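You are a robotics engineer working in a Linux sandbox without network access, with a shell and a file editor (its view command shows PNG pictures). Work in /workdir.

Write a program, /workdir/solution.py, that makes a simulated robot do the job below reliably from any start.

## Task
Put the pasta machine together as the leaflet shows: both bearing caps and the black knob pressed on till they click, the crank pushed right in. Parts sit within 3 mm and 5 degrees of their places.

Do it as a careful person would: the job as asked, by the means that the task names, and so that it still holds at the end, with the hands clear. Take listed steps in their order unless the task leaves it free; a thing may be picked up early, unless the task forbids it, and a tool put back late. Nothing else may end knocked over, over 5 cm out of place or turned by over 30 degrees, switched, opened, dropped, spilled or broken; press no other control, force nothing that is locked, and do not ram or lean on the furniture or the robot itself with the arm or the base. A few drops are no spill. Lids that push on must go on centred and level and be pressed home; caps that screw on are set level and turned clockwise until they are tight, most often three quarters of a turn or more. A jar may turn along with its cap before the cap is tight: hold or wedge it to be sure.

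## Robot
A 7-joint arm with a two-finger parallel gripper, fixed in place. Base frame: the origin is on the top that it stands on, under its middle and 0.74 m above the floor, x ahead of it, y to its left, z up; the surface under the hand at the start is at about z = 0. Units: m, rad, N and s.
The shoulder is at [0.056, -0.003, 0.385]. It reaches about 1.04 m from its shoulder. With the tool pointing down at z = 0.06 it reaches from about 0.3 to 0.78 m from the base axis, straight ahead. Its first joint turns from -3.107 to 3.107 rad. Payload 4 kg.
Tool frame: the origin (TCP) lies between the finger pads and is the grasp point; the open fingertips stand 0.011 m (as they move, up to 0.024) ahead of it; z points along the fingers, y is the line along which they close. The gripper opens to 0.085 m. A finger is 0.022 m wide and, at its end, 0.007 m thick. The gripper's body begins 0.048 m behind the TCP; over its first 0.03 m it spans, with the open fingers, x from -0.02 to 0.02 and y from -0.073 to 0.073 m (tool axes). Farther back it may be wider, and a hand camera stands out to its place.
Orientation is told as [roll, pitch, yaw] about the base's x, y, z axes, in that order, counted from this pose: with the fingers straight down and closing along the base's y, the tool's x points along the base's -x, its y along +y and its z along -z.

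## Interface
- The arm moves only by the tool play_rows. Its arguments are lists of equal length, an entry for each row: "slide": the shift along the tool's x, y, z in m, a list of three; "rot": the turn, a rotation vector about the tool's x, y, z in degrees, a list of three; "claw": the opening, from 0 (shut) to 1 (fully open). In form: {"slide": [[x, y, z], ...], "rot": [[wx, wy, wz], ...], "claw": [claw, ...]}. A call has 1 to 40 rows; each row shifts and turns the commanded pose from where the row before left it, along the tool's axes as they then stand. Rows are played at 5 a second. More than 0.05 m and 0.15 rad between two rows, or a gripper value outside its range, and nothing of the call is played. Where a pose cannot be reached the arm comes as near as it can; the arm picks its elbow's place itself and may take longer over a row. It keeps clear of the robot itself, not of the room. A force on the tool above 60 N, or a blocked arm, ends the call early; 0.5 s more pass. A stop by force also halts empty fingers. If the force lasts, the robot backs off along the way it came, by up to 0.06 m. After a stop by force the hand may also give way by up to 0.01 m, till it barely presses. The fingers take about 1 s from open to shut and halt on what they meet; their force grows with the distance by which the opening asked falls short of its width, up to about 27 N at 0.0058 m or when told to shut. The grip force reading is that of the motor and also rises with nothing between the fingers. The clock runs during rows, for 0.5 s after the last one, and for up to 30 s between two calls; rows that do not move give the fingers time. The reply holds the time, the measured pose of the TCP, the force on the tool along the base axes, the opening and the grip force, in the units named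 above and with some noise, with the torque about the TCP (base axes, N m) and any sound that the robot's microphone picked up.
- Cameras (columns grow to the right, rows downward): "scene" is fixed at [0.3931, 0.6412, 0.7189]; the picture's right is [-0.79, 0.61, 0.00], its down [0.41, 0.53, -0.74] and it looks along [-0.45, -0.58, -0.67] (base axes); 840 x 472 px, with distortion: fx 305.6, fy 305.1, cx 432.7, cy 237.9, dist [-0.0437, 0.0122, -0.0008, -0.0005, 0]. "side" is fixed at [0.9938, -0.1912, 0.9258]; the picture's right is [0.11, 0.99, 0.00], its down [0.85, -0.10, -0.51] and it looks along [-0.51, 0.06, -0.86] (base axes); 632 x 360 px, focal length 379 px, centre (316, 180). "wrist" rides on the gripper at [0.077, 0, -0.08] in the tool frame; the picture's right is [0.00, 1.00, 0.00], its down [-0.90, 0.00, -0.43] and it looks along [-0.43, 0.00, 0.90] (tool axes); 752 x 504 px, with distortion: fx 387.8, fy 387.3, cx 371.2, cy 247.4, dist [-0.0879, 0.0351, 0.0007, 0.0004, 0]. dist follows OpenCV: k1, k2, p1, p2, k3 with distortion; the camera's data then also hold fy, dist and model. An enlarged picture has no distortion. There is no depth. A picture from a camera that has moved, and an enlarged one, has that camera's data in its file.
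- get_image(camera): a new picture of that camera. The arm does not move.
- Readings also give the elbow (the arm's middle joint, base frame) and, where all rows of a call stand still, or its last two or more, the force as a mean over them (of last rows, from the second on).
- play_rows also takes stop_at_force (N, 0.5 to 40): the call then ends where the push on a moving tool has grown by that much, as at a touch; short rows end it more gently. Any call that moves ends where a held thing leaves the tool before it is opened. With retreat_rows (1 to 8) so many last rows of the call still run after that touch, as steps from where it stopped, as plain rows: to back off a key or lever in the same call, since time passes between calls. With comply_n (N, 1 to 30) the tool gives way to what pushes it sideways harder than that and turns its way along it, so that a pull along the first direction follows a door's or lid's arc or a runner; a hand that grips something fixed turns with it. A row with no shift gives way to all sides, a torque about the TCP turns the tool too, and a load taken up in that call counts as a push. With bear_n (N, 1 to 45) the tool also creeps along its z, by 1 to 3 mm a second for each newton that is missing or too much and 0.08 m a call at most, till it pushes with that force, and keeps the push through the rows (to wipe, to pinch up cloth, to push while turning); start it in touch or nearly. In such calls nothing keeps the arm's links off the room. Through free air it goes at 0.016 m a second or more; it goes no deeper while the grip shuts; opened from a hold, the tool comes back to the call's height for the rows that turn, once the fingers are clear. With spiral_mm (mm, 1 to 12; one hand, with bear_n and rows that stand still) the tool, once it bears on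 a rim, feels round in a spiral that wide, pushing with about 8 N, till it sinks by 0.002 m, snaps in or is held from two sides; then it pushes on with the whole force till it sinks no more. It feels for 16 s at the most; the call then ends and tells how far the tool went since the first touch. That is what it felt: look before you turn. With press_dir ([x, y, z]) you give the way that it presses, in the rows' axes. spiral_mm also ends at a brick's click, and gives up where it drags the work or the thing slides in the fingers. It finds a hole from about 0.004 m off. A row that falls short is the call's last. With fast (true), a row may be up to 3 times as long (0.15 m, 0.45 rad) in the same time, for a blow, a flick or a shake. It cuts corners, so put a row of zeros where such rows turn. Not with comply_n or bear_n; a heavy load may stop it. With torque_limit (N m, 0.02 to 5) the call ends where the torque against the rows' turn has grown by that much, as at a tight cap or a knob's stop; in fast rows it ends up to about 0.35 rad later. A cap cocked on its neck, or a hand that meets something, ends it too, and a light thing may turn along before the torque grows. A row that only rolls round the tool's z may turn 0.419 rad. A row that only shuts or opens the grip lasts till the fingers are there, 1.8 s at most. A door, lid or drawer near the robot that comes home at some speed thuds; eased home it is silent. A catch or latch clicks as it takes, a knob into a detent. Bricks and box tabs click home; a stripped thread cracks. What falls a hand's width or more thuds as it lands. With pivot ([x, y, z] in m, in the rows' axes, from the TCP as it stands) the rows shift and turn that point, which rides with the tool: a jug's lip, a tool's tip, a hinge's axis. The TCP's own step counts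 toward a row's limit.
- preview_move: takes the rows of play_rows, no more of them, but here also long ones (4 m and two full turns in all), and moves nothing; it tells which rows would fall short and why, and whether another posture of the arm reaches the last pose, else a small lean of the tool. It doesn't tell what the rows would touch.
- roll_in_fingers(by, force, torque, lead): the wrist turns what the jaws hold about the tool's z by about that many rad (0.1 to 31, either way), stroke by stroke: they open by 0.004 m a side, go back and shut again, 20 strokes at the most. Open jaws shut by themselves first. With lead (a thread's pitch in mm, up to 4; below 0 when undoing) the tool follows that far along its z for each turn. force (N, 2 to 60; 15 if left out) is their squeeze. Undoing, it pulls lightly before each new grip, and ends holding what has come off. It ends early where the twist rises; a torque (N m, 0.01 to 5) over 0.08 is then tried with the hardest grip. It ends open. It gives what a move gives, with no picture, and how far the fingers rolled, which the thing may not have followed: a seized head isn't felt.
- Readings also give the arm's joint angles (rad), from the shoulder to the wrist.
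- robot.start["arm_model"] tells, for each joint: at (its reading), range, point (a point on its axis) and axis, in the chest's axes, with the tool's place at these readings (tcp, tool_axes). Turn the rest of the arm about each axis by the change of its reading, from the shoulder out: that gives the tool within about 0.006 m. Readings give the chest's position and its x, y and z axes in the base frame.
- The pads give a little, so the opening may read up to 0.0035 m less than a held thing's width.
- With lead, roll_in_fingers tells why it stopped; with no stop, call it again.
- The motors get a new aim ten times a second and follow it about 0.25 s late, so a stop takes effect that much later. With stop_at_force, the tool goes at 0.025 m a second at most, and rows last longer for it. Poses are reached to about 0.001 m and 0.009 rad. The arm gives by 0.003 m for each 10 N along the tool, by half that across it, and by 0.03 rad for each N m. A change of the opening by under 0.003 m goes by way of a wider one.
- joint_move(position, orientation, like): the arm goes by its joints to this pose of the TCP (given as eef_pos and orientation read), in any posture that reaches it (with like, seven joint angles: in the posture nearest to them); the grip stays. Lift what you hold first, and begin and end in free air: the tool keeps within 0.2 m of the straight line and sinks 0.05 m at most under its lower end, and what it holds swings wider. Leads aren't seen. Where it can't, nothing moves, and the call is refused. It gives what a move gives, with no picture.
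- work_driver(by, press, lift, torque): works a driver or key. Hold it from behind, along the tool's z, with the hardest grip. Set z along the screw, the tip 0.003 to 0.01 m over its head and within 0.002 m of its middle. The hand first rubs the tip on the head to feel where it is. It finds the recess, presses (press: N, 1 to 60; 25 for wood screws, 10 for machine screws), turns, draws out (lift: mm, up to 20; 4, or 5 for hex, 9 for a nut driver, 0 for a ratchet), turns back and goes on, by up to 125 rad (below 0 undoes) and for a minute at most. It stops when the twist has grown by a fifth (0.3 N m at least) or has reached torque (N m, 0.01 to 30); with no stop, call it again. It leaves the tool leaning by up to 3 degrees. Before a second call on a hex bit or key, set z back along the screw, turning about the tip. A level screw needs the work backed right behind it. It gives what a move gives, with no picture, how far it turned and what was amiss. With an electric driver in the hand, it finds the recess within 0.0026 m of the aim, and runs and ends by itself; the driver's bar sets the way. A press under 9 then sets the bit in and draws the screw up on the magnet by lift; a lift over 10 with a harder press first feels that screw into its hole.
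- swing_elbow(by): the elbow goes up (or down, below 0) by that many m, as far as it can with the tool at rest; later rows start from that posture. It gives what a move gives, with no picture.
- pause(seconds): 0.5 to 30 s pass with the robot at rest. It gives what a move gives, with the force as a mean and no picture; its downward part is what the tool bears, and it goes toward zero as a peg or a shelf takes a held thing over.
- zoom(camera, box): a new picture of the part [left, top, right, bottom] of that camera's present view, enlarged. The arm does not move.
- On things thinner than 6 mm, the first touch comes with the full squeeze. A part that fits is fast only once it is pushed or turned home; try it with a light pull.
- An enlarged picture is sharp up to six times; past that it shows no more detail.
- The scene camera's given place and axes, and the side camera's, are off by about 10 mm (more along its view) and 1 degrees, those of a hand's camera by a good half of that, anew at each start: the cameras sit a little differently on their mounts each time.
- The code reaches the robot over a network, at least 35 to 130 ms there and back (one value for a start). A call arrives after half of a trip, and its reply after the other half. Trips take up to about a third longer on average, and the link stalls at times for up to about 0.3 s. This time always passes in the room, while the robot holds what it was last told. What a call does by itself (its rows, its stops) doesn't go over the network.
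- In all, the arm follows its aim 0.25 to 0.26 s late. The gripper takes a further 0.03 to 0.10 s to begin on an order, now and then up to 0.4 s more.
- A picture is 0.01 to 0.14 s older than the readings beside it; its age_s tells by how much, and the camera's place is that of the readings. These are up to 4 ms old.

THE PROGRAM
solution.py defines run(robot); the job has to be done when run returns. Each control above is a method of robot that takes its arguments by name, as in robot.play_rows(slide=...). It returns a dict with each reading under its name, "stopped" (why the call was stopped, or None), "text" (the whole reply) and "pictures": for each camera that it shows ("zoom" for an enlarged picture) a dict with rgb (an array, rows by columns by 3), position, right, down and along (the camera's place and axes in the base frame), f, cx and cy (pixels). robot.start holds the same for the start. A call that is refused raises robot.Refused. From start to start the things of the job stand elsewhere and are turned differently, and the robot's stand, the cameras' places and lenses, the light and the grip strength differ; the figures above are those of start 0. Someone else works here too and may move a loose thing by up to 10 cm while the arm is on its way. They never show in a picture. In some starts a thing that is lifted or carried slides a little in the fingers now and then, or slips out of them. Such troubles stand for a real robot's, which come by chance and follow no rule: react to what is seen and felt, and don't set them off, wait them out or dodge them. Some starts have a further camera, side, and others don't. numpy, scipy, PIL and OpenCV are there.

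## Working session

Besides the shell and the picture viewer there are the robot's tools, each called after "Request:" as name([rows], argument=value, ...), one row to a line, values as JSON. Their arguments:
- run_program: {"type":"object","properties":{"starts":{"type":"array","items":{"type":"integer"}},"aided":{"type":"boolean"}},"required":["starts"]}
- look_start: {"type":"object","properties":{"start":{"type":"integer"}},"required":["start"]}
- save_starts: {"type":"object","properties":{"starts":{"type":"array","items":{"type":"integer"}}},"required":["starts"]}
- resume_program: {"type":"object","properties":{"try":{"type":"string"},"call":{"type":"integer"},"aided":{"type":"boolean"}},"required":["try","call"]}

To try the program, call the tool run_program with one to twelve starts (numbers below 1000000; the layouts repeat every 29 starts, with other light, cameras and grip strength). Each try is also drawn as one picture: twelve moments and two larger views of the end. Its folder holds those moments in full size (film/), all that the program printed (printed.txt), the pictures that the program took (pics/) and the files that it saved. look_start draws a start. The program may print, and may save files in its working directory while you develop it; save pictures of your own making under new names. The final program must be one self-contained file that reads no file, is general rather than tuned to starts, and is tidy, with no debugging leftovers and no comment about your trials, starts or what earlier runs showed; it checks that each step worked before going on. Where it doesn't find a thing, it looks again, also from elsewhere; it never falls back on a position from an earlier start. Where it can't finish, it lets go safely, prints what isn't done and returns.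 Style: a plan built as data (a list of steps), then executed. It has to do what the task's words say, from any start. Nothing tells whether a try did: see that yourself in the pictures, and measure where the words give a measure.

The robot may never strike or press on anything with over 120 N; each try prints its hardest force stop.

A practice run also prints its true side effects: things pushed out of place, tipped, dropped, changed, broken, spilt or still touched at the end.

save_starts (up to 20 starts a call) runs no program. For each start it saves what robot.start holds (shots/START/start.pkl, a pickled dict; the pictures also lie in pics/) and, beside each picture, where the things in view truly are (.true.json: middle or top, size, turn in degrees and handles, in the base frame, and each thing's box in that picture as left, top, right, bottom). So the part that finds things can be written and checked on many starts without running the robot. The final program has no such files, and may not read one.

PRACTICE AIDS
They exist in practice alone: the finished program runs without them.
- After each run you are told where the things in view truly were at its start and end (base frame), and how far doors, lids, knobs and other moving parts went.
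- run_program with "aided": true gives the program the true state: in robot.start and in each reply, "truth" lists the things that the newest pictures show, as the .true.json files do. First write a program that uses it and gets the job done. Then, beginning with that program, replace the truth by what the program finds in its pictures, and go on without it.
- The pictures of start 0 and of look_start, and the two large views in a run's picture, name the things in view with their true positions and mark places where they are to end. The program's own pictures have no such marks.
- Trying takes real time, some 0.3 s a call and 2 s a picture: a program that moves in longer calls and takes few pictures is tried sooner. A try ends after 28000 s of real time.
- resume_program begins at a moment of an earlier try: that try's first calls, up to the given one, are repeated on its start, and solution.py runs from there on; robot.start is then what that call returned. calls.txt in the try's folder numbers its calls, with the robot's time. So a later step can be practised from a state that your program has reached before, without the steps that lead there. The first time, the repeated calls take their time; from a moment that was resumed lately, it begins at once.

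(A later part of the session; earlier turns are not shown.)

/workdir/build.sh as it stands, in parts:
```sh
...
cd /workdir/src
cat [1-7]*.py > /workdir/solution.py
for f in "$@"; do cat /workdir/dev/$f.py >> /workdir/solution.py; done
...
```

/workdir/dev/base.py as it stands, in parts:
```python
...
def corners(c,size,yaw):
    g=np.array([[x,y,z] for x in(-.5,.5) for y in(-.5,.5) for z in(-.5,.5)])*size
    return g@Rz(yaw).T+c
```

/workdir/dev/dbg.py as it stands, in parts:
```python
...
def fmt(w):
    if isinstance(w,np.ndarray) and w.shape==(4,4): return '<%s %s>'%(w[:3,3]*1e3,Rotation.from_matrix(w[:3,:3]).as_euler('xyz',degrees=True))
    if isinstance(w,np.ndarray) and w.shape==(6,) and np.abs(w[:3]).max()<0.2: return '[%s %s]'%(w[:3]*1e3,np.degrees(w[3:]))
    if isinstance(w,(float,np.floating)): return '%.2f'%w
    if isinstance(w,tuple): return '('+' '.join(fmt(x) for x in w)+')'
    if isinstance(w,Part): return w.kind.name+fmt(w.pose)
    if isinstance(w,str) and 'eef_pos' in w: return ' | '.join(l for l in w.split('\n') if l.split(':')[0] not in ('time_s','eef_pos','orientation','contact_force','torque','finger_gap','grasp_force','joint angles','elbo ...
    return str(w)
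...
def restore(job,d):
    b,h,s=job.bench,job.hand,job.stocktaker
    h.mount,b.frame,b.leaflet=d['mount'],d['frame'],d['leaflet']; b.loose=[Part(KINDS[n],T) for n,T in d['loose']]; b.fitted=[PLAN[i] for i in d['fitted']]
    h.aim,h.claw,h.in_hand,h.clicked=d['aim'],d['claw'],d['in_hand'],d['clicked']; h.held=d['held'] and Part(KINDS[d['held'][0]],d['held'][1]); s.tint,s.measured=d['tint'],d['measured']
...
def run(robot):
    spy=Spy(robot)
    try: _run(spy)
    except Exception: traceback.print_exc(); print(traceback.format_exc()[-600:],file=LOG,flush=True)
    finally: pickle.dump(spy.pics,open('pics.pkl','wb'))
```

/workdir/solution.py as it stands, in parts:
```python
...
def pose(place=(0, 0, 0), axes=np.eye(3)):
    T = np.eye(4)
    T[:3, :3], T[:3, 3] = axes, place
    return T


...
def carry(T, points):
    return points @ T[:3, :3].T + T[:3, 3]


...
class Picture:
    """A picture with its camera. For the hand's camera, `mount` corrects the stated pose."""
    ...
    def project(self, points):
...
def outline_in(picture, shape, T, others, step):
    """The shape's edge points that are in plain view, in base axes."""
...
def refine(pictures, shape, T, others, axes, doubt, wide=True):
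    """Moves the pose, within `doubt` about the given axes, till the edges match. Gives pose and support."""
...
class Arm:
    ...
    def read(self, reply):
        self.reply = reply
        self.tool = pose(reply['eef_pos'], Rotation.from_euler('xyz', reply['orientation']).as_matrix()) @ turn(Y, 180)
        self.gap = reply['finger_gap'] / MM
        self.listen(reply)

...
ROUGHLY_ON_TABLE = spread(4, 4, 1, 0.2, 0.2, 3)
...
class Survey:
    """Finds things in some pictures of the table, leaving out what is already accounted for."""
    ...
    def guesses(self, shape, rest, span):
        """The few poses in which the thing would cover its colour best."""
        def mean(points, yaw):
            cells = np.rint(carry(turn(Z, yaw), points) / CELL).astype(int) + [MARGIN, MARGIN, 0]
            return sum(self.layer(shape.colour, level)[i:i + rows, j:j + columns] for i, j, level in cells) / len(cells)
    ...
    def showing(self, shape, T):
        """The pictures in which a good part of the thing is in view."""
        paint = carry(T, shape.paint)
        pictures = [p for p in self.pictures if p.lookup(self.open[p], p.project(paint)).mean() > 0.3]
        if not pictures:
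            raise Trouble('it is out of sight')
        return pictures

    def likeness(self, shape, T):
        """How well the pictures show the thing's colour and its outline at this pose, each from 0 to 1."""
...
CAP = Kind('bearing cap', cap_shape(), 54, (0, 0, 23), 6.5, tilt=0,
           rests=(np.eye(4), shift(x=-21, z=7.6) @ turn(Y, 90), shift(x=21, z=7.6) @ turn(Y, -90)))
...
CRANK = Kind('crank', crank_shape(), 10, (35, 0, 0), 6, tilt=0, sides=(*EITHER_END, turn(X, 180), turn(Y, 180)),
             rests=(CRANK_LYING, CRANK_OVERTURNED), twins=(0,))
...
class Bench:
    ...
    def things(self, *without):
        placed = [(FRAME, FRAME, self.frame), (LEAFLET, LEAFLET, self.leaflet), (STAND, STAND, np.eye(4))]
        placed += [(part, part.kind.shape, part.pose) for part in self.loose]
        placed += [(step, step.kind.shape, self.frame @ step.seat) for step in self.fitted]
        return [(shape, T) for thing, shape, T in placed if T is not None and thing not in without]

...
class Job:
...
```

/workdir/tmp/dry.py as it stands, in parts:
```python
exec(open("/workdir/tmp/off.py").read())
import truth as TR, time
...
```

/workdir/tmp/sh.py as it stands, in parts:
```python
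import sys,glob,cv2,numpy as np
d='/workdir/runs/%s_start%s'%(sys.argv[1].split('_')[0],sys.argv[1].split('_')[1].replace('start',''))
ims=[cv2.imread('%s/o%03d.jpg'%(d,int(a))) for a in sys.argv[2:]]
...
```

```bash
cd /workdir && sed -n 335,400p runs/021_start34/log.txt | cut -c1-260; grep -n "^ *4[23][0-9]" runs/021_start34/calls.txt | cut -c1-200 | head -20
```

```text
 388 582s local [[ 0.03 -0.16  0.  ] [ 0.   -0.   -0.06]] 0.92
 390 583s confirm 0.84 [[0.19 0.03 0.09] [ 0.04  0.16 -0.01]] 0.83 [[0.2  0.08 0.18] [ 0.09  0.18 -0.04]]
 390 583s held noodle attachment<[ 479.11 -135.75   63.43] [ 19.13  -0.07 135.06]> #88 0.84 [[0.19 0.03 0.09] [ 0.04  0.16 -0.01]] 48.10 [-0.7, 0.1, -5.3]
 397 589s confirm 0.84 [[-0.1   0.1   0.06] [-0.05 -0.03 -0.03]] 0.84 [[-0.11  0.11  0.05] [-0.06 -0.06 -0.03]]
 397 589s held noodle attachment<[ 479.76 -135.26   55.91] [ 18.66  -0.23 135.1 ]> #89 0.84 [[-0.1   0.1   0.06] [-0.05 -0.03 -0.03]] 48.10 [-0.5, 0.6, -6.2]
 397 589s entered 6 [[0.27 0.41 2.23] [-0.34 -0.21  0.15]] 
 399 590s confirm 0.84 [[-0.09 -0.07 -0.04] [ 0.02  0.01 -0.03]] 0.83 [[-0.11 -0.08 -0.12] [ 0.07 -0.05 -0.03]]
 399 590s held noodle attachment<[ 479.71 -135.4    54.53] [ 18.65  -0.   135.12]> #90 0.84 [[-0.09 -0.07 -0.04] [ 0.02  0.01 -0.03]] 48.10 [0.6, -0.1, -3.8]
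 399 590s down [[0.21 0.08 0.88] [-0.35  0.01  0.1 ]] stopped in row 5: TOUCH [-0.08  1.06  0.3   1.29 -0.17  1.29 -0.46]
 400 592s open 54.60 [-0.6, 0.3, -0.6] 
 401 593s travel 0.18 10 [0. 0. 0.] 8 [0. 0. 0.] 8
 404 598s travel 0.00 16 [0. 0. 0.] 8 [0. 0. 0.] 8
 406 603s confirm 0.72 [[-0.1   0.01  0.02] [-0.    0.   -0.03]] 0.74 [[-0.1  -0.13  0.14] [-0.06 -0.01 -0.03]]
 406 603s local [[-0.1   0.01  0.02] [-0.    0.   -0.03]] 0.72
 406 603s confirm 0.86 [[0.47 0.43 0.01] [-0.17  0.06  0.06]] 0.85 [[0.47 0.4  0.03] [-0.18  0.06  0.06]]
 406 603s seated noodle attachment<[ 485.29 -129.45   40.21] [ -0.16   0.08 135.08]> #91 #92 0.86 [[0.47 0.43 0.01] [-0.17  0.06  0.06]]
 406 603s STEP crank right into its socket
 406 603s grip 2.40 <[31.4  -0.   20.42] [180.  10. 180.]> [-0.82  0.94  2.41  1.41  0.13 -1.08] [-0.33  0.64  2.21  0.17  0.45  0.29]
 406 603s travel 0.24 19 [0. 0. 0.] 8 [0. 0. 0.] 8
 409 611s look crank<[ 241.13 -149.88    4.81] [ -2.39  -4.79 114.22]> #93 0.64 [[ 0.19 -1.69  0.02] [0.   0.01 1.05]]
 410 613s travel 0.09 3 [0. 0. 0.] 8 [0. 0. 0.] 8
 414 616s look crank<[ 241.25 -149.65    4.86] [ -2.37  -4.79 114.49]> #94 0.56 [[-0.08 -0.06  0.06] [-0.01  0.01  0.28]]
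 419 622s closed 10.10 27.50 [-0.2, 0.2, 0.2] [[ 0.22 -0.36  0.49] [-0.27 -0.22  0.22]] [-0.89  0.94 -0.1   2.4  -0.69  0.05  0.37]
 421 624s confirm 0.68 [[-0.27 -0.47 -0.01] [ 0.07 -0.    0.47]] 0.62 [[-2.89 -0.36 -1.58] [-0.82  1.51  0.1 ]]
 421 624s held crank<[ 241.79 -149.05   15.91] [ -2.38  -4.7  114.12]> #95 0.68 [[-0.27 -0.47 -0.01] [ 0.07 -0.    0.47]] 10.10 [-0.8, 0.0, -0.6]
 421 624s travel 0.15 7 [10.  0.  0.] 8 [0. 0. 0.] 8
 423 628s confirm 0.76 [[-0.06  0.23  0.03] [-0.09  0.11 -0.02]] 0.84 [[ 0.26  0.13 -0.07] [-0.75  1.33  0.19]]
 423 628s held crank<[347.15 -72.88  96.51] [  0.75   1.36 134.92]> #96 0.84 [[ 0.26  0.13 -0.07] [-0.75  1.33  0.19]] 10.10 [-0.1, -0.9, -0.7]
 423 628s confirm 0.93 [[-0.41 -0.35 -0.02] [0.   0.   0.15]] 0.93 [[-0.43 -0.36 -0.16] [0.03 0.06 0.18]]
 423 628s local [[-0.41 -0.35 -0.02] [0.   0.   0.15]] 0.93
 425 629s confirm 0.81 [[ 0.03  0.04 -0.  ] [ 0.   -0.01  0.02]] 0.79 [[ 0.76 -0.09  0.05] [ 0.3  -1.67  0.4 ]]
 425 629s held crank<[354.23 -80.62  95.39] [  0.2   -0.14 134.95]> #97 0.81 [[ 0.03  0.04 -0.  ] [ 0.   -0.01  0.02]] 10.10 [0.3, -0.2, -1.5]
 432 635s confirm 0.70 [[ 0.06 -0.25  0.08] [0.19 0.02 0.02]] 0.70 [[ 0.35 -0.09  0.65] [ 0.64 -2.18  0.27]]
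 432 635s held crank<[360.16 -86.18  95.28] [ -0.21   0.17 134.97]> #98 0.70 [[ 0.06 -0.25  0.08] [0.19 0.02 0.02]] 10.10 [-0.2, 0.7, 0.8]
 432 635s entered 18 [[12.55 -0.22  0.12] [-0.22  0.15 -0.05]] 
 435 638s TROUBLE it is out of sight 
 435 638s travel 0.15 7 [ 0. 35.  0.] 8 [10.  0.  0.] 8
 437 644s confirm 0.27 [[0.45 0.35 0.18] [ 0.25  0.11 -0.02]] 0.44 [[-4.58 -0.34  3.77] [2.48 8.44 0.4 ]]
 437 644s held crank<[ 238.62 -145.72   26.62] [ -4.61   3.62 113.  ]> #99 0.44 [[-4.58 -0.34  3.77] [2.48 8.44 0.4 ]] 10.10 [-0.7, 0.1, -1.2]
 442 650s open 22.40 [-0.4, -0.2, -0.3] 
 444 656s travel 0.00 18 [0. 0. 0.] 8 [0. 0. 0.] 8
 447 662s frame check 0.81 (5.39 3.75)
 447 662s find red 1.45 None
 447 662s travel 0.00 7 [0. 0. 0.] 8 [0. 0. 0.] 8
 449 666s frame check 0.81 (5.60 3.72)
 449 666s find red 1.45 None
 449 666s travel 0.00 13 [0. 0. 0.] 8 [0. 0. 0.] 8
 451 672s frame check 0.82 (5.35 3.78)
 451 672s find red 1.45 None
 451 672s TROUBLE the frame was not found 
 452 674s travel 0.00 7 [0. 0. 0.] 8 [0. 0. 0.] 8
 454 677s frame check 0.83 (5.67 3.77)
 454 677s find red 1.45 None
 454 677s travel 0.00 7 [0. 0. 0.] 8 [0. 0. 0.] 8
 456 681s frame check 0.83 (5.81 3.72)
 456 681s find red 1.45 None
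 456 681s travel 0.00 13 [0. 0. 0.] 8 [0. 0. 0.] 8
 458 687s frame check 0.82 (5.58 3.81)
 458 687s find red 1.45 None
 458 687s TROUBLE the frame was not found 
 459 690s travel 0.00 7 [0. 0. 0.] 8 [0. 0. 0.] 8
 461 692s frame check 0.82 (5.76 3.83)
 461 692s find red 1.45 None
 461 692s travel 0.00 7 [0. 0. 0.] 8 [0. 0. 0.] 8
 463 696s frame check 0.82 (5.67 3.76)
 463 696s find red 1.45 None
420:420 623.5 s play_rows
421:421 623.5 s get_image
422:422 628.0 s play_rows
423:423 628.1 s get_image
424:424 629.4 s play_rows
425:425 629.5 s get_image
426:426 630.4 s play_rows
427:427 631.2 s play_rows
428:428 631.9 s play_rows
429:429 632.7 s play_rows
430:430 633.5 s play_rows
431:431 635.2 s play_rows
432:432 635.3 s get_image
433:433 636.5 s play_rows
434:434 638.3 s play_rows
435:435 638.4 s get_image
436:436 643.8 s play_rows
437:437 643.9 s get_image
438:438 645.1 s play_rows
439:439 645.9 s play_rows
```

```bash
cd /workdir && for s in 31 32 35; do echo == $s; grep -B4 -A1 "not where it was" runs/021_start$s/log.txt | cut -c1-230; done; grep -h " stock" runs/021_start31/log.txt | head -2 | cut -c1-900;  grep -h " stock" runs/021_start35/log.txt | head -2 | cut -c1-900
```

```text
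== 31
  81 149s travel 0.15 20 [0. 0. 0.] 8 [0. 0. 0.] 8
  84 157s look scraper<[ 716.4  -287.77   -0.61] [  0.02   0.   134.96]> #12 0.63 [[0.39 2.15 0.09] [0.01 0.02 0.36]]
  85 158s travel 0.09 3 [0. 0. 0.] 8 [0. 0. 0.] 8
  89 162s look scraper<[ 719.31 -280.7    -0.61] [  0.02   0.01 135.83]> #13 0.10 [[2.91 7.07 0.01] [-0.01 -0.    0.87]]
  89 162s TROUBLE it is not where it was 
  90 168s travel 0.00 18 [0. 0. 0.] 8 [0. 0. 0.] 8
== 32
 237 380s travel 0.00 24 [0. 0. 0.] 8 [0. 0. 0.] 8
 239 388s elbow -0.09 [ 0.69  1.13 -0.45  1.33  0.12  1.48 -0.44]
 240 389s raised [ 0.8   1.09 -0.22  1.34 -0.04  1.47 -0.3 ] [[-5.57  0.63 -4.03] [ 0.56  0.19 -0.59]] out of reach, approached as far as the arm can: row 1
 241 389s look bearing cap<[201.76 303.06   7.49] [-29.43  90.     8.08]> #48 0.00 [[-3.08 -3.07  0.01] [-0.   -0.   -0.37]]
 241 389s TROUBLE it is not where it was out of reach, approached as far as the arm can: row 1
 242 393s TROUBLE the hand is hemmed in out of reach, approached as far as the arm can: row 16 (row 16: joint 6 at its end (1 is at the shoulder); short by 0.007 m and 0.017 rad)
== 35
  37 97s raised [ 1.03  0.64 -0.08  2.08 -0.04  0.48  2.28] [[ 1.55  1.04 -0.25] [-0.14 -0.09 -0.36]] out of reach, approached as far as the arm can: row 1
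  38 97s look crumb tray<[210.55 336.87  -0.31] [-0.   -0.04 10.33]> #1 0.84 [[ 0.36  5.63 -0.09] [-0.01  0.   -0.2 ]]
  39 99s travel 0.09 3 [0. 0. 0.] 8 [0. 0. 0.] 8
  43 103s look crumb tray<[209.8  326.48  -0.33] [ 0.   -0.03  9.85]> #2 0.04 [[ -0.75 -10.38  -0.03] [ 0.    0.01 -0.48]]
  43 103s TROUBLE it is not where it was 
  44 109s travel 0.00 35 [0. 0. 0.] 8 [0. 0. 0.] 8
  14 34s stock crumb tray<[359.77 157.04  -0.68] [  0.     0.04 137.63]> hopper lid<[292.95  70.56  -0.72] [  0.01   0.   134.39]> noodle attachment<[230.18  18.06  -0.14] [  0.05   0.   139.98]> hopper<[ 534.89 -458.8     0.99] [ -0.03  -0.03 147.59]> steel roller<[ 687.31 -344.32   20.28] [  0.01  -0.02 131.57]> steel roller<[ 642.48 -384.41   20.13] [ -0.    -0.04 131.68]> scraper<[ 716.01 -289.92   -0.7 ] [  0.01   0.03 134.6 ]> scraper<[ 754.33 -273.75   -0.62] [ -0.     0.03 131.32]> gap knob<[ 636.57 -187.01   -0.31] [  0.     0.   157.45]> bearing cap<[617.07 -88.32   0.05] [-0.02  0.01 16.44]> bearing cap<[515.76  -6.74  -0.05] [ 0.01 -0.   66.18]> crank<[ 252.   -170.5     4.75] [ -2.4   -4.8  138.24]>
  97 183s stock hopper lid<[291.62  68.56  -0.06] [ -0.     0.   134.87]> noodle attachment<[228.95  16.71  -0.08] [  0.06  -0.01 139.68]> hopper<[ 536.42 -459.02    0.74] [  0.02  -0.03 147.73]> steel roller<[ 643.26 -382.79   20.23] [ -0.    -0.01 132.03]> steel roller<[ 687.92 -342.78   20.38] [  0.    -0.01 132.03]> scraper<[ 754.34 -271.64    0.48] [  0.    -0.   131.03]> scraper<[ 742.1  -302.59    0.52] [ -0.    -0.   135.73]> gap knob<[ 636.24 -185.95   -0.15] [-0.   -0.   45.03]> bearing cap<[514.43  -6.56  -0.04] [-0.   -0.   66.42]> bearing cap<[616.37 -87.59  -0.08] [-0.01  0.   16.53]> crank<[ 251.88 -171.76    4.95] [ -2.4  -4.8 138.9]>
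  14 33s stock crumb tray<[210.2  331.24  -0.22] [ 0.   -0.04 10.53]> hopper lid<[120.74 246.62  -1.33] [ 0.01 -0.03  1.36]> noodle attachment<[192.42 153.15  -1.2 ] [ -0.01  -0.02 167.8 ]> hopper<[624.46  42.12  -0.17] [ -0.02   0.04 178.36]> steel roller<[686.92 231.4   20.19] [-0.   -0.03  9.31]> steel roller<[696.69 172.01  19.88] [-0.   -0.03  8.99]> scraper<[686.66 315.76  -0.88] [ -0.05   0.   170.32]> scraper<[689.86 380.29   0.46] [-0.01  0.   -0.57]> gap knob<[537.07 358.58  -0.13] [-0.   -0.   67.59]> bearing cap<[467.53 346.6   -0.76] [-0.01 -0.01 63.36]> bearing cap<[349.34 317.76  -1.06] [  0.01  -0.01 105.23]> crank<[322.36  36.95   5.16] [  -2.39   -4.8  -146.83]>
  51 127s stock crumb tray<[122.7  364.47  -0.16] [-0.01 -0.01  9.92]> hopper lid<[121.64 251.28   0.35] [-0.   -0.    0.63]> noodle attachment<[192.2  157.88   0.88] [ -0.01   0.01 167.01]> hopper<[621.32  39.47   0.04] [-0.01  0.03 -2.46]> steel roller<[695.69 168.61  20.51] [-0.    0.01  8.45]> steel roller<[687.31 227.94  20.39] [0.   0.01 8.46]> scraper<[692.61 379.91  -0.31] [ 0.01  0.   -0.61]> scraper<[687.21 313.    -0.28] [ -0.01   0.01 169.35]> gap knob<[539.12 356.99  -0.17] [-0.   -0.   67.47]> bearing cap<[469.72 345.59   0.01] [-0.   -0.01 62.66]> bearing cap<[351.46 318.84   0.08] [ -0.    -0.   100.46]> crank<[319.7   39.15   5.39] [  -2.4    -4.79 -147.89]>
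```

```bash
cd /workdir && grep -v "confirm\| find " runs/021_start57/log.txt | awk '$1>=100 && $1<=300' | cut -c1-210
```

```text
 103 182s held scraper<[ 460.24 -153.72  110.46] [ -0.42  -0.11 134.95]> #17 0.57 [[ 0.07  0.01 -0.1 ] [ 0.08 -0.01 -0.17]] 15.60 [1.3, -0.1, -0.3]
 103 182s entered 49 [[ 0.72 -0.07 44.74] [-0.42 -0.1  -0.13]] 
 106 187s held scraper<[ 460.61 -153.57   65.49] [ -0.27   0.2  135.03]> #18 0.64 [[-0.11 -0.06 -0.06] [ 0.14  0.03 -0.03]] 15.60 [-0.6, 0.8, 4.4]
 106 187s down [[ 0.55 -0.44 -0.23] [-0.27  0.21 -0.04]]  [-0.15  0.77  0.29  2.   -0.52  0.36  0.05]
 107 188s open 22.30 [0.8, -0.8, 0.2] 
 108 190s travel 0.12 4 [0. 0. 0.] 8 [0. 0. 0.] 8
 111 194s travel 0.00 16 [0. 0. 0.] 8 [0. 0. 0.] 8
 113 198s local [[ 0.26  0.09 -0.02] [ 0.    0.   -0.04]] 0.87
 113 198s seated scraper<[ 460.07 -153.47   65.56] [  0.56  -0.07 135.  ]> #19 #20 0.79 [[ 1.01 -0.13 -0.15] [ 0.56 -0.06 -0.08]]
 113 198s STEP front scraper into its slots
 113 198s grip inf None None None
 113 198s grip inf None None None
 113 198s grip inf None None None
 113 198s grip inf None None None
 113 198s grip inf None None None
 113 198s grip inf None None None
 113 198s grip inf None None None
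 113 198s grip inf None None None
 113 198s grip inf None None None
 113 198s grip inf None None None
 113 198s grip inf None None None
 113 198s grip inf None None None
 113 198s grip inf None None None
 113 198s grip inf None None None
 113 198s grip inf None None None
 113 198s TROUBLE there is no way to hold it 
 114 204s travel 0.00 11 [0. 0. 0.] 8 [0. 0. 0.] 8
 116 208s frame check 0.90 (0.29 0.04)
 116 208s travel 0.00 15 [0. 0. 0.] 8 [0. 0. 0.] 8
 118 212s travel 0.00 13 [0. 0. 0.] 8 [0. 0. 0.] 8
 120 216s stock hopper lid<[353.34  46.46   0.07] [ -0.     0.   133.85]> hopper<[ 594.22 -409.24   -0.38] [  0.02  -0.01 135.12]> steel roller<[ 706.55 -332.58   20.03] [  0.    -0.   134.49]> steel roller<[ 6
 120 216s travel 0.00 10 [0. 0. 0.] 8 [0. 0. 0.] 8
 122 228s travel 0.00 9 [0. 0. 0.] 8 [0. 0. 0.] 8
 124 231s travel 0.00 10 [0. 0. 0.] 8 [0. 0. 0.] 8
 126 235s travel 0.00 11 [0. 0. 0.] 8 [0. 0. 0.] 8
 128 238s travel 0.00 10 [0. 0. 0.] 8 [0. 0. 0.] 8
 130 242s travel 0.00 11 [0. 0. 0.] 8 [0. 0. 0.] 8
 132 246s stock hopper lid<[353.47  46.42   0.19] [  0.     0.02 133.83]> noodle attachment<[216.74  61.58  -0.24] [ -0.01  -0.04 140.6 ]> hopper<[ 594.17 -409.5    -0.39] [  0.05  -0.   135.06]> steel roller<[
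 132 246s grip 5.23 <[ 0.77 -0.   27.53] [180. -15. 180.]> [-0.2   1.42  0.56 -0.21  0.99  0.87] [-0.38  0.9   1.61  0.13  0.87 -2.84]
 132 246s travel 0.00 20 [0. 0. 0.] 8 [0. 0. 0.] 8
 134 264s look scraper<[ 796.59 -208.29   -0.39] [ -0.08  -0.03 124.79]> #21 0.66 [[-0.42 -0.88  0.06] [0.01 0.01 0.06]]
 135 266s travel 0.09 3 [0. 0. 0.] 8 [0. 0. 0.] 8
 140 270s look scraper<[ 796.98 -208.23   -0.35] [ -0.07  -0.02 124.77]> #22 0.64 [[0.39 0.06 0.04] [-0.   -0.   -0.01]]
 144 275s closed 16.00 27.80 [-0.4, 0.2, 0.3] [[0.26 0.62 0.98] [ 0.22 -0.31 -0.03]] [-0.1   1.43  0.48  0.57 -0.34  1.   -0.68]
 146 276s held scraper<[ 796.41 -207.36    9.66] [ -0.09   0.08 124.78]> #23 0.56 [[-0.03  0.44 -0.02] [0.01 0.1  0.  ]] 16.00 [-0.3, 0.4, -0.5]
 146 276s travel 0.18 40 [0. 0. 0.] 8 [0. 0. 0.] 8
 149 289s held scraper<[ 478.56 -134.02  129.56] [ -0.06   0.22 -44.8 ]> #24 0.61 [[ 0.2   0.04 -0.05] [-0.02  0.09 -0.02]] 16.00 [1.2, -0.4, -0.3]
 149 289s local [[ 0.01 -0.13 -0.01] [-0.    0.    0.03]] 0.94
 151 290s held scraper<[ 477.52 -135.94  118.3 ] [ -0.05   0.35 -44.82]> #25 0.62 [[-0.01 -0.05 -0.05] [-0.02  0.07  0.02]] 16.00 [-1.0, -1.3, 0.0]
 158 296s held scraper<[ 482.46 -136.79  112.1 ] [ -0.14  -0.63 -44.65]> #26 0.62 [[-0.24  0.04  0.05] [ 0.01 -0.13 -0.14]] 16.00 [0.4, 0.3, 2.7]
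 158 296s entered 49 [[ 3.05  0.76 46.38] [-0.14 -0.64  0.27]] 
 161 305s held scraper<[ 479.4  -134.52   68.17] [  0.09  -0.   -45.03]> #27 0.60 [[-0.44  0.04  0.02] [-0.01 -0.23  0.03]] 16.00 [2.0, -0.6, 0.0]
 161 305s down [[-0.71  0.2   2.45] [ 0.09 -0.01 -0.1 ]] stopped in row 28: TOUCH [-0.59  0.93 -0.35  1.61  0.22  0.88  2.54]
 162 306s open 19.50 [2.1, 1.5, 1.1] 
 163 307s travel 0.15 2 [0. 0. 0.] 8 [0. 0. 0.] 8
 166 311s travel 0.00 21 [0. 0. 0.] 8 [0. 0. 0.] 8
 169 318s local [[-0.11  0.08 -0.03] [ 0. -0. -0.]] 0.90
 169 318s seated scraper<[ 479.72 -134.99   65.6 ] [  1.2    0.02 135.03]> #28 #29 0.79 [[ 0.15 -0.09 -0.12] [ 1.21  0.03 -0.04]]
 169 318s STEP rear roller into its slots
 169 318s grip 0.38 <[ 3.27 -0.   18.55] [180. -10. 180.]> [-0.54  1.24  0.94 -0.06  0.79  0.3 ] [-0.31  0.68  2.09 -0.36  0.23  0.83]
 169 318s travel 0.00 25 [0. 0. 0.] 8 [0. 0. 0.] 8
 172 326s look steel roller<[ 663.98 -375.38   18.59] [ -0.    -0.   134.56]> #30 0.92 [[ 0.06 -0.28  0.08] [0.01 0.01 0.06]]
 173 327s travel 0.00 4 [0. 0. 0.] 8 [0. 0. 0.] 8
 177 331s look steel roller<[ 664.29 -375.66   18.78] [ -0.    -0.01 134.55]> #31 0.88 [[ 0.3  -0.28  0.19] [ 0.    0.   -0.01]]
 182 337s closed 24.70 27.60 [-0.2, -0.3, 0.3] [[-0.53 -0.16 -0.37] [-0.08  0.03  0.13]] [-0.37  1.26  0.44  0.95 -0.5   0.84 -0.01]
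 184 338s held steel roller<[ 664.4  -376.13   39.28] [  0.11   0.08 134.44]> #32 0.91 [[-0.09 -0.34 -0.42] [-0.02  0.08  0.09]] 24.70 [0.0, 0.1, -1.7]
 184 338s travel 0.18 13 [0. 0. 0.] 8 [0. 0. 0.] 8
 186 344s held steel roller<[ 459.67 -152.71  143.27] [  0.15  -0.18 134.88]> #33 0.98 [[ 0.03  0.24 -0.4 ] [-0.02 -0.03 -0.05]] 24.70 [-0.6, 0.5, -1.8]
 186 344s local [[ 0.02  0.25 -0.02] [ 0.   -0.    0.01]] 0.93
 188 346s held steel roller<[ 460.12 -153.36  131.59] [  0.16  -0.23 134.88]> #34 0.99 [[-0.01 -0.   -0.33] [-0.01 -0.06  0.  ]] 24.70 [0.4, 0.4, -2.4]
 195 351s held steel roller<[ 460.95 -153.83  124.34] [  0.1   -0.1  134.95]> #35 0.99 [[ 0.2  -0.23 -0.21] [-0.01 -0.03  0.05]] 24.70 [0.5, 1.1, -2.5]
 195 351s entered 32 [[ 0.15 -0.5  29.52] [ 0.1  -0.08 -0.12]] 
 197 352s held steel roller<[ 460.66 -153.61  130.61] [  0.    -0.08 134.98]> #36 0.96 [[-0.15  0.16 -0.19] [-0.01 -0.1  -0.01]] 24.70 [0.2, 0.5, -3.1]
 203 357s held steel roller<[ 461.24 -153.86  123.51] [ -0.38   0.   135.47]> #37 0.98 [[ 0.02  0.05 -0.19] [-0.   -0.03 -0.07]] 24.70 [-0.1, 0.0, -3.0]
 203 357s entered 32 [[-0.08 -0.68 28.69] [-0.38  0.01  0.39]] 
 206 361s held steel roller<[ 461.1  -154.99   99.14] [ -0.38   0.62 135.12]> #38 0.93 [[ 0.02 -0.18 -0.22] [-0.03  0.33  0.17]] 24.70 [-0.4, 0.0, -2.5]
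 206 361s down [[-0.78  0.22  4.33] [-0.37  0.63  0.05]] stopped in row 5: TOUCH [-0.09  0.68  0.31  2.11 -0.55  0.23  0.07]
 207 364s TROUBLE it does not go in 
 207 364s travel 0.18 13 [0. 0. 0.] 8 [0. 0. 0.] 8
 209 370s held steel roller<[ 664.07 -375.83   35.71] [  0.42   0.59 134.4 ]> #39 0.92 [[-0.   -0.01 -0.3 ] [-0.03  0.49  0.07]] 24.70 [0.1, 0.4, -1.9]
 214 376s open 37.00 [0.3, 0.4, -0.9] 
 216 382s travel 0.00 21 [0. 0. 0.] 8 [0. 0. 0.] 8
 219 389s frame check 0.88 (0.53 0.05)
 219 389s travel 0.00 15 [0. 0. 0.] 8 [0. 0. 0.] 8
 221 394s travel 0.00 13 [0. 0. 0.] 8 [0. 0. 0.] 8
 223 398s stock hopper lid<[353.51  46.31   0.04] [  0.    -0.01 133.86]> hopper<[ 594.21 -409.06    0.18] [  0.02  -0.02 135.11]> steel roller<[ 706.65 -332.79   19.99] [  0.    0.  134.7]> steel roller<[ 664.
 223 398s travel 0.00 10 [0. 0. 0.] 8 [0. 0. 0.] 8
 225 408s travel 0.00 9 [0. 0. 0.] 8 [0. 0. 0.] 8
 227 412s travel 0.00 10 [0. 0. 0.] 8 [0. 0. 0.] 8
 229 415s travel 0.00 11 [0. 0. 0.] 8 [0. 0. 0.] 8
 231 419s travel 0.00 10 [0. 0. 0.] 8 [0. 0. 0.] 8
 233 423s travel 0.00 11 [0. 0. 0.] 8 [0. 0. 0.] 8
 235 426s stock hopper lid<[353.58  46.28   0.19] [ -0.     0.01 133.83]> noodle attachment<[216.88  61.4   -0.23] [ -0.01  -0.05 140.58]> hopper<[ 594.23 -409.59   -0.23] [  0.03   0.06 135.04]> steel roller<[
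 235 426s grip 0.37 <[ 3.27 -0.   18.55] [180. -10. 180.]> [-0.54  1.24  0.93 -0.06  0.8   0.29] [-0.31  0.68  2.09 -0.36  0.23  0.83]
 235 426s travel 0.00 15 [0. 0. 0.] 8 [0. 0. 0.] 8
 237 443s look steel roller<[ 664.42 -376.25   18.69] [ -0.    -0.04 134.75]> #40 0.88 [[-0.18 -0.06  0.08] [0.01 0.01 0.04]]
 238 445s travel 0.00 4 [0. 0. 0.] 8 [0. 0. 0.] 8
 243 449s look steel roller<[ 664.66 -376.51   18.87] [ -0.    -0.04 134.7 ]> #41 0.85 [[ 0.24 -0.26  0.18] [ 0.    0.   -0.05]]
 248 455s closed 24.80 27.80 [0.3, 0.9, -0.3] [[-0.11 -0.02  0.81] [-0.07  0.12 -0.28]] [-0.39  1.26  0.4   0.94 -0.45  0.83 -0.02]
 250 456s held steel roller<[ 664.53 -376.13   39.15] [  0.07   0.06 134.77]> #42 0.93 [[-0.08 -0.12 -0.4 ] [-0.01  0.1  -0.08]] 24.80 [0.2, 0.1, -2.8]
 250 456s travel 0.18 13 [0. 0. 0.] 8 [0. 0. 0.] 8
 252 462s held steel roller<[ 458.59 -155.97  139.25] [ -0.07  -0.1  135.38]> #43 0.99 [[-0.01 -0.   -0.42] [-0.01  0.01 -0.07]] 24.80 [-0.1, -0.3, -3.1]
 252 462s local [[ 0.42 -0.07 -0.03] [ 0.   -0.    0.04]] 0.93
 254 464s held steel roller<[ 458.31 -155.67  128.46] [ -0.06  -0.17 135.38]> #44 0.98 [[-0.08 -0.02 -0.33] [-0.01 -0.07 -0.  ]] 24.80 [0.5, 0.0, -2.0]
 261 470s held steel roller<[ 460.82 -153.24  122.43] [ -0.05  -0.22 135.42]> #45 0.96 [[ 0.03 -0.02 -0.26] [-0.01 -0.05 -0.04]] 24.80 [0.7, -1.0, -2.3]
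 261 470s entered 32 [[ 0.66 -0.82 27.61] [-0.05 -0.21  0.34]] 
 264 473s held steel roller<[ 461.45 -154.82   99.22] [ -0.04   0.49 135.22]> #46 0.96 [[-0.09  0.03 -0.29] [-0.02  0.42  0.08]] 24.80 [-1.2, 0.6, -1.7]
 264 473s down [[-0.91 -0.15  4.4 ] [-0.04  0.5   0.14]] stopped in row 4: TOUCH [-0.1   0.69  0.29  2.1  -0.46  0.24 -0.02]
 265 476s TROUBLE it does not go in 
 265 476s travel 0.18 13 [0. 0. 0.] 8 [0. 0. 0.] 8
 267 482s held steel roller<[ 663.51 -375.34   37.13] [  0.26   0.51 134.52]> #47 0.95 [[ 0.25  0.   -0.3 ] [-0.03  0.53  0.08]] 24.80 [-0.7, -0.8, -2.8]
 271 487s open 37.40 [0.2, 0.1, 0.4] 
 273 493s travel 0.00 20 [0. 0. 0.] 8 [0. 0. 0.] 8
 276 500s frame check 0.90 (0.80 0.07)
 276 500s travel 0.00 15 [0. 0. 0.] 8 [0. 0. 0.] 8
 278 505s travel 0.00 13 [0. 0. 0.] 8 [0. 0. 0.] 8
 280 509s stock hopper lid<[353.52  46.39   0.14] [  0.     0.   133.84]> noodle attachment<[216.79  60.81  -0.06] [  0.03  -0.   140.86]> hopper<[ 594.25 -409.03   -0.01] [  0.01  -0.01 135.14]> steel roller<[
 280 509s grip 0.37 <[ 3.27 -0.   18.55] [180. -10. 180.]> [-0.54  1.24  0.93 -0.06  0.8   0.29] [-0.31  0.68  2.09 -0.36  0.23  0.83]
 280 509s travel 0.00 23 [0. 0. 0.] 8 [0. 0. 0.] 8
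 282 523s look steel roller<[ 666.07 -376.75   19.95] [  0.    -0.01 135.07]> #48 0.96 [[ 0.51 -0.76  0.04] [ 0.01  0.01 -0.04]]
 283 524s travel 0.00 4 [0. 0. 0.] 8 [0. 0. 0.] 8
 287 528s look steel roller<[ 665.72 -377.03   20.1 ] [  0.    -0.05 135.06]> #49 0.96 [[-0.35 -0.28  0.15] [ 0.02  0.02 -0.01]]
 290 532s closed 24.70 27.80 [0.1, -0.2, 0.8] [[ 0.48 -0.29 -0.47] [-0.01  0.25  0.07]] [-0.39  1.26  0.4   0.94 -0.44  0.84 -0.02]
 292 534s held steel roller<[ 664.61 -376.95   40.51] [ -0.    -0.2  135.04]> #50 0.84 [[-0.08 -0.4  -0.13] [-0.   -0.04  0.02]] 24.70 [-0.4, 0.0, -2.3]
 292 534s travel 0.18 13 [0. 0. 0.] 8 [0. 0. 0.] 8
 294 540s held steel roller<[ 461.77 -153.95  139.56] [ -0.1    0.19 135.01]> #51 0.96 [[-0.15  0.06 -0.15] [-0.01 -0.07 -0.01]] 24.70 [0.1, 0.6, -2.5]
 294 540s local [[ 0.26 -0.06 -0.02] [ 0.   -0.    0.01]] 0.92
 296 541s held steel roller<[ 461.16 -154.27  130.97] [ -0.09   0.12 135.02]> #52 0.92 [[ 0.03  0.01 -0.11] [-0.01 -0.07 -0.01]] 24.70 [0.0, 0.1, -2.5]
```

```bash
cd /workdir && for s in 33 35; do echo == $s; grep -v "confirm\| find " runs/021_start$s/log.txt | grep -B5 -A0 "TROUBLE it slipped" | cut -c1-420; done; grep -h " down " runs/021_*/log.txt | awk '{$1="";$2="";print}' | cut -c1-90 | sort -k5 | head -80; grep -h " stock" runs/021_start32/log.txt | head -1 | tr '>' '\n' | grep cap; grep " find black" runs/021_start32/log.txt | head
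```

```text
== 33
 261 402s look bearing cap<[564.65 -51.08  -0.14] [ 0.   -0.   42.51]> #58 0.87 [[ 0.38 -0.1   0.02] [-0.   -0.   -0.17]]
 264 407s closed 54.00 38.50 [0.4, -0.5, 0.3] [[0.25 0.39 0.14] [ 0.17 -0.    0.08]] [-0.28  1.01 -0.29  1.62  0.46  0.58  0.47]
 266 408s held bearing cap<[565.38 -50.97   9.32] [-0.01 -0.   42.55]> #59 0.95 [[0.1  0.08 0.04] [-0.02 -0.   -0.04]] 54.00 [-0.5, 0.0, 0.1]
 266 408s travel 0.18 19 [0. 0. 0.] 8 [0. 0. 0.] 8
 267 408s STOPPED heard: thud | stopped in row 23: the held thing left the tool; the commanded pose is now the measured one [ 0.42 -0.11  0.18] [-0.39  0.51 -0.1   2.05  0.08  0.58 -0.23]
 267 414s TROUBLE it slipped out of the fingers heard: thud | stopped in row 23: the held thing left the tool; the commanded pose is now the measured one
== 35
 104 212s look scraper<[687.7 311.1  -0.1] [ -0.     0.01 169.44]> #15 0.60 [[ 0.45 -0.04  0.11] [-0.01 -0.02 -0.03]]
 109 218s closed 16.10 35.80 [0.6, 0.3, -0.4] [[0.78 0.27 0.34] [ 0.28 -0.2   0.02]] [ 0.68  1.37  0.64  0.78 -0.67  1.07 -0.39]
 111 219s held scraper<[687.29 312.37   9.72] [  0.03   0.16 169.44]> #16 0.51 [[-0.23 -0.04 -0.14] [-0.03  0.15 -0.  ]] 16.10 [0.1, 0.3, -0.7]
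 111 219s travel 0.18 14 [0. 0. 0.] 8 [0. 0. 0.] 8
 112 219s STOPPED heard: thud | stopped in row 13: the held thing left the tool; the commanded pose is now the measured one [0.68 0.3  0.18] [ 0.71  1.11  0.7   0.87 -0.6   1.24 -0.36]
 112 222s TROUBLE it slipped out of the fingers heard: thud | stopped in row 13: the held thing left the tool; the commanded pose is now the measured one
--
 356 580s look hopper<[621.57  39.16   0.07] [-0.04  0.05 -2.58]> #74 0.93 [[ 0.35  0.12 -0.06] [-0.01  0.02 -0.02]]
 361 587s closed 53.70 35.40 [0.2, -0.5, -0.1] [[ 0.45 -0.36 -0.39] [ 0.18 -0.39  0.32]] [ 0.14  0.95  0.08  1.72 -0.15  0.22  0.  ]
 363 588s held hopper<[621.19  38.89  10.34] [ 0.02  0.16 -2.55]> #75 0.97 [[-0.16 -0.46  0.11] [ 0.   -0.22 -0.01]] 53.70 [-0.9, 0.8, -1.2]
 363 588s travel 0.21 11 [0. 0. 0.] 8 [0. 0. 0.] 8
 364 588s STOPPED heard: thud | stopped in row 19: the held thing left the tool; the commanded pose is now the measured one [0.46 0.17 0.21] [ 0.71  0.45  0.32  2.07 -0.06  0.41 -0.41]
 364 593s TROUBLE it slipped out of the fingers heard: thud | stopped in row 19: the held thing left the tool; the commanded pose is now the measured one
  down [[ 0.55 -0.44 -0.23] [-0.27 0.21 -0.04]] [-0.15 0.77 0.29 2. -0.52 0.36 0.05]
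  down [[ 0.24 0.24 -0.39] [-0.13 -0.16 0.13]] [ 0.06 0.58 0.42 2.14 -0.41 0.25 -0.12]
  down [[ 0.43 -0.16 0.1 ] [-0.09 0.21 0.05]] [-0.24 0.76 0.31 2.06 -0.61 0.33 0.25]
  down [[ 0.04 -0.77 0.23] [ 0.37 -0.08 -0.19]] [-0.61 0.95 -0.18 1.79 0.16 0.58 2.7 ]
  down [[ 0.4 -0.29 0.28] [-0.06 -0.04 -0.09]] stopped in row 6: TOUCH [-0.46 0.87 0.13 1.
  down [[ 0.54 -0.59 0.4 ] [-0.05 0.02 -0. ]] stopped in row 6: TOUCH [-0.24 0.69 0.3 2.08
  down [[ 1.4 -0.85 0.67] [-0.4 0.12 -0.28]] [-0.17 0.9 0.21 1.98 -0.59 0.23 0.08]
  down [[ 0.39 -0.59 0.9 ] [-0.02 -0.08 -0.01]] [ 0.21 1.07 0.22 1.59 0.54 1.1 -1.16]
  down [[ 0.54 -0.05 1.01] [ 0.21 -0.19 -0.05]] [ 0.45 0.77 0.13 1.68 -0.15 0.71 -0.25]
  down [[ 0.58 -0.18 1.65] [-0.32 -0.04 0.11]] stopped in row 6: TOUCH [-0.33 0.78 0.29 1.
  down [[ 0.36 -0.07 2.6 ] [-0.02 0.15 0.01]] stopped in row 6: TOUCH [ 0.65 0.55 0.12 2.2
  down [[-1.17 0.18 0.78] [ 0. -0.07 -0.03]] [ 0.59 0.74 0.22 2.07 -0.41 0.29 -0.04]
  down [[0.5 0.08 0.15] [ 0.04 0.11 -0.11]] stopped in row 6: TOUCH [-0.19 0.7 0.37 2.08 -
  down [[-0.14 -0.26 0.76] [ 0.05 -0.17 0.01]] stopped in row 6: TOUCH [-0.18 0.7 0.39 2.0
  down [[0.38 2.16 2.61] [ 0.08 0.44 -0.62]] stopped in row 6: TOUCH [ 0.28 1.07 0.33 1.61
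  down [[-0.71 0.2 2.45] [ 0.09 -0.01 -0.1 ]] stopped in row 28: TOUCH [-0.59 0.93 -0.35 1
  down [[-0.28 0.03 0.11] [ 0.1 -0.15 0.3 ]] stopped in row 6: TOUCH [-0.14 0.53 0.31 2.2 
  down [[0.06 0.35 1.87] [ 0.12 -0.03 -0.08]] stopped in row 6: TOUCH [-0.48 0.8 -0.11 1.6
  down [[0.77 0.46 0.25] [ 0.13 0.35 -0.02]] stopped in row 6: TOUCH [-0.65 0.86 -0.3 1.76
  down [[1.03 0.4 1.39] [ 0.15 -0.14 0.22]] stopped in row 6: TOUCH [ 0.02 0.61 0.37 2.14 
  down [[0.4 0.3 1.18] [ 0.15 -0.24 -0.46]] stopped in row 6: TOUCH [-0.35 0.77 0.25 1.68 
  down [[-0.58 0.47 0.31] [ 0.17 -0.12 0.2 ]] [-0.61 0.95 -0.18 1.78 0.17 0.58 2.7 ]
  down [[0.83 0.38 0.53] [ 0.17 0.03 -0.02]] stopped in row 6: TOUCH [ 0.62 0.69 0.23 2.07
  down [[1.09 0.22 0.59] [ 0.21 -0.15 0.12]] stopped in row 6: TOUCH [ 0.29 1.06 0.35 1.63
  down [[-0.4 -0.41 0.87] [ 0.21 -0.65 0.22]] [-0.61 0.95 -0.18 1.79 0.16 0.58 2.7 ]
  down [[-0.85 0.18 1.29] [-0.02 -0. 0. ]] stopped in row 5: TOUCH [-0.07 1.13 0.42 1.18 -
  down [[-0.67 0.13 0.46] [-0.02 0.17 0. ]] [-0.2 0.7 0.33 2.07 -0.46 0.36 0.1 ]
  down [[-0.37 0.16 -0.01] [-0.02 0.61 0.17]] [-0.34 0.74 0.17 2.04 -0.26 0.32 -0.08]
  down [[-0.74 -0.02 0.33] [-0.06 -0.01 -0.05]] stopped in row 6: TOUCH [-0.1 0.69 0.29 2.
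  down [[0.29 0.01 1.13] [-0.06 -0.14 -0.03]] stopped in row 6: TOUCH [-0.21 0.56 0.21 2.2
  down [[-0.15 0.23 0.47] [-0.06 -0.18 0.1 ]] stopped in row 6: TOUCH [ 0.28 1.09 0.35 1.5
  down [[-0.44 -0.3 0.36] [-0.14 0.28 0.31]] stopped in row 6: TOUCH [ 1.03 1.11 0.19 1.46
  down [[0.5 0.48 1.67] [-0.15 -0.03 0.01]] stopped in row 6: TOUCH [-0.54 0.77 -0.04 1.66
  down [[-0.76 -0.57 2.52] [-0.15 -0.08 -0. ]] stopped in row 5: TOUCH [-0.65 0.89 -0.28 1
  down [[0.85 0.33 0.76] [-0.19 0.22 -0.07]] stopped in row 6: TOUCH [ 0.64 0.75 0.21 2.02
  down [[0.21 0.5 0.46] [-0.21 -0.02 0.28]] [-0.22 0.51 0.28 2.02 -0.2 0.56 -0.15]
  down [[0.03 0.36 1.34] [-0.23 -0.11 0.07]] stopped in row 6: TOUCH [-0.18 0.56 0.24 2.22
  down [[0.21 0.08 0.88] [-0.35 0.01 0.1 ]] stopped in row 5: TOUCH [-0.08 1.06 0.3 1.29 -
  down [[-0.78 0.22 4.33] [-0.37 0.63 0.05]] stopped in row 5: TOUCH [-0.09 0.68 0.31 2.11
  down [[-1.12 -0.55 0.52] [-0.38 0.26 -0.1 ]] [ 0.23 0.94 -0.26 1.88 0.37 0.45 2.4 ]
  down [[-0.65 0.02 0.93] [0.01 0.13 0.09]] stopped in row 5: TOUCH [-0.11 1.16 0.2 1.04 -
  down [[-0.86 0.38 0.13] [0.06 0.07 0.06]] [-0.33 0.74 0.18 2.06 -0.35 0.28 0.02]
  down [[0.4 0.73 1.19] [0.06 0.07 0.09]] stopped in row 6: TOUCH [ 0.27 1.12 0.25 1.44 0.
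  down [[-0.19 0.57 1.43] [0.15 0.16 0.07]] stopped in row 6: TOUCH [-0.63 0.85 -0.26 1.78
  down [[-0.12 -0.4 1.59] [0.29 0.2 0.01]] stopped in row 3: TOUCH [-0.59 0.93 -0.18 1.87 
  down [[-1.1 0.47 0.49] [0.32 0.07 0.05]] stopped in row 6: TOUCH [-0.2 0.56 0.18 1.89 -0
  down [[-0.21 -0.67 0.27] [0.6 0.02 0.31]] stopped in row 6: TOUCH [-0.25 0.72 0.39 1.64 
  down [[-0.54 -0.17 -0.4 ] [ 0.15 -0.13 0.01]] stopped in row 6: TOUCH [-0.17 0.53 0.28 2
  down [[-0.91 -0.15 4.4 ] [-0.04 0.5 0.14]] stopped in row 4: TOUCH [-0.1 0.69 0.29 2.1 -
  down [[0.21 0.41 0.7 ] [0.3 0.1 0.06]] stopped in row 6: TOUCH [-0.55 0.83 -0.13 1.78 0.
 bearing cap<[439.42  29.91  -0.41] [-0.   -0.02 33.13]
 bearing cap<[204.92 306.02   7.48] [-24.96  90.    12.92]
  17 38s find black 1.97 <[ 646.07 -111.14   -0.04] [-0.   -0.   67.92]>
  17 38s find black 1.84 <[439.42  29.91  -0.41] [-0.   -0.02 33.13]>
  17 38s find black 1.72 <[204.92 306.02   7.48] [-24.96  90.    12.92]>
```

```bash
cd /workdir/tmp && cat > off.py <<'E'
import sys,glob,pickle,os; sys.path.insert(0,'/workdir'); sys.path.insert(0,'/workdir/tmp'); os.chdir('/workdir/tmp')
exec(compile(''.join(open(f).read() for f in sorted(glob.glob('/workdir/src/[1-7]*.py')))+open('/workdir/dev/dbg.py').read(),'/workdir/solution.py','exec'))
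def folder(run): return '/workdir/runs/%s_start%s'%(run.split('_')[0],run.split('_')[1].replace('start',''))
def load(run):
    d=folder(run); return pickle.load(open(d+'/pics.pkl','rb'))
def pic(e,mount=None):
    d=dict(e['data']); d['rgb']=cv2.imdecode(d['rgb'],1)
    return Picture(d,e['tool'],e['gap'],e['mount'] if mount is None else mount)
def draw(p,things,others=(),text=''):
    im=(255*(p.rgb[:,:,::-1]/255.)**0.7).astype(np.uint8).copy()
    for shape,T in things:
        with contextlib.suppress(Trouble):
            pts,_,_=outline_in(p,shape,T,others,0.002)
            for q in p.project(pts): cv2.circle(im,tuple((q*16).astype(int)),11,(0,255,0),-1,cv2.LINE_AA,4)
    cv2.putText(im,text,(5,20),0,0.6,(0,255,255),2); return im
def sheet(ims,name='a',cols=2,size=(752,504)):
    ims=[cv2.resize(i,size,interpolation=cv2.INTER_AREA) for i in ims]
    while len(ims)%cols: ims.append(ims[0]*0)
    cv2.imwrite('/workdir/tmp/%s.png'%name,np.vstack([np.hstack(ims[i:i+cols]) for i in range(0,len(ims),cols)]))
class Fake: pass
def offline(st):
    r=Fake(); r.start=pickle.load(open('/workdir/shots/0/start.pkl','rb')); job=Job(r); restore(job,st); return job
E
cat > g3.py <<'E'
from off import *
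L=load('021_32'); st=L[6]['state']; job=offline(st)
ps=[pic(e,st['mount']) for e in L[:6]]
sheet([draw(p,job.bench.things()) for p in ps[:4]])
sv=Survey(ps,st['tint'],job.bench.things(*[p for p in job.bench.loose if p.kind in (CAP,CRANK)]))
for rest in CAP.rests:
  for T in sv.guesses(CAP.shape,rest,180):
    U=refine(sv.showing(CAP.shape,T),CAP.shape,T,sv.known,pose(carry(T,CAP.shape.corners.mean(0))),ROUGHLY_ON_TABLE)[0]
    print(fmt(T),fmt(U),sv.likeness(CAP.shape,U),len(sv.showing(CAP.shape,U)))
E
python3 g3.py
```

```text
<[440.  32.   0.] [ 0.    0.   32.15]> <[439.41  29.86  -0.42] [-0.   -0.01 33.06]> (np.float64(0.9452380952380952), np.float64(0.9459459459459459)) 5
<[556. -68.   0.] [ 0.    0.   48.23]> <[554.73 -71.84  -0.01] [-0.01 -0.01 50.37]> (np.float64(0.8023809523809524), np.float64(0.8486486486486486)) 5
<[440.  32.   0.] [ 0.    0.   48.23]> <[439.41  29.92  -0.3 ] [-0.   -0.01 34.75]> (np.float64(0.92152466367713), np.float64(0.9127906976744186)) 6
<[556. -68.   0.] [ 0.   0.  64.3]> <[554.71 -71.74  -0.04] [ 0.01 -0.02 51.89]> (np.float64(0.819047619047619), np.float64(0.8756756756756757)) 5
<[122.61 -25.73   7.6 ] [-152.41   90.      0.  ]> <[121.1  -28.52   7.78] [-89.48  90.    62.7 ]> (np.float64(0.7089783281733746), np.float64(0.1317365269461078)) 5
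<[108.02 -49.58   7.6 ] [-139.71   90.      0.  ]> <[106.99 -53.08   7.57] [165.24  90.   -56.07]> (np.float64(0.7958579881656804), np.float64(0.1875)) 5
<[116.3 -41.4   7.6] [-165.11   90.      0.  ]> <[117.16 -43.05   7.44] [-70.36  89.99  95.84]> (np.float64(0.6925207756232687), np.float64(0.12345679012345678)) 5
<[ 87.  -20.    7.6] [-0. 90.  0.]> <[ 82.45 -18.98   7.74] [132.53  90.   132.9 ]> (np.float64(0.88125), np.float64(0.3068181818181818)) 4
<[121.  -20.    7.6] [  0. -90.   0.]> <[121.89 -23.93   7.5 ] [ 14.29 -90.   -14.78]> (np.float64(0.6905537459283387), np.float64(0.11409395973154363)) 5
<[ 79.7 -26.6   7.6] [165.11 -90.     0.  ]> <[ 76.82 -27.44   7.67] [ -74.65  -90.   -119.35]> (np.float64(0.9642857142857143), np.float64(0.22608695652173913)) 5
<[113.  -40.    7.6] [  0. -90.   0.]> <[113.94 -43.18   7.43] [ 64.83 -90.   -63.96]> (np.float64(0.6715542521994134), np.float64(0.1987179487179487)) 5
<[ 79.98 -22.42   7.6 ] [139.71 -90.     0.  ]> <[ 78.79 -23.68   7.76] [ 69.54 -90.    69.78]> (np.float64(0.9586776859504132), np.float64(0.23684210526315788)) 5<sys>:0: UserWarning: Gimbal lock detected. Setting third angle to zero since it is not possible to uniquely determine all angles.
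```

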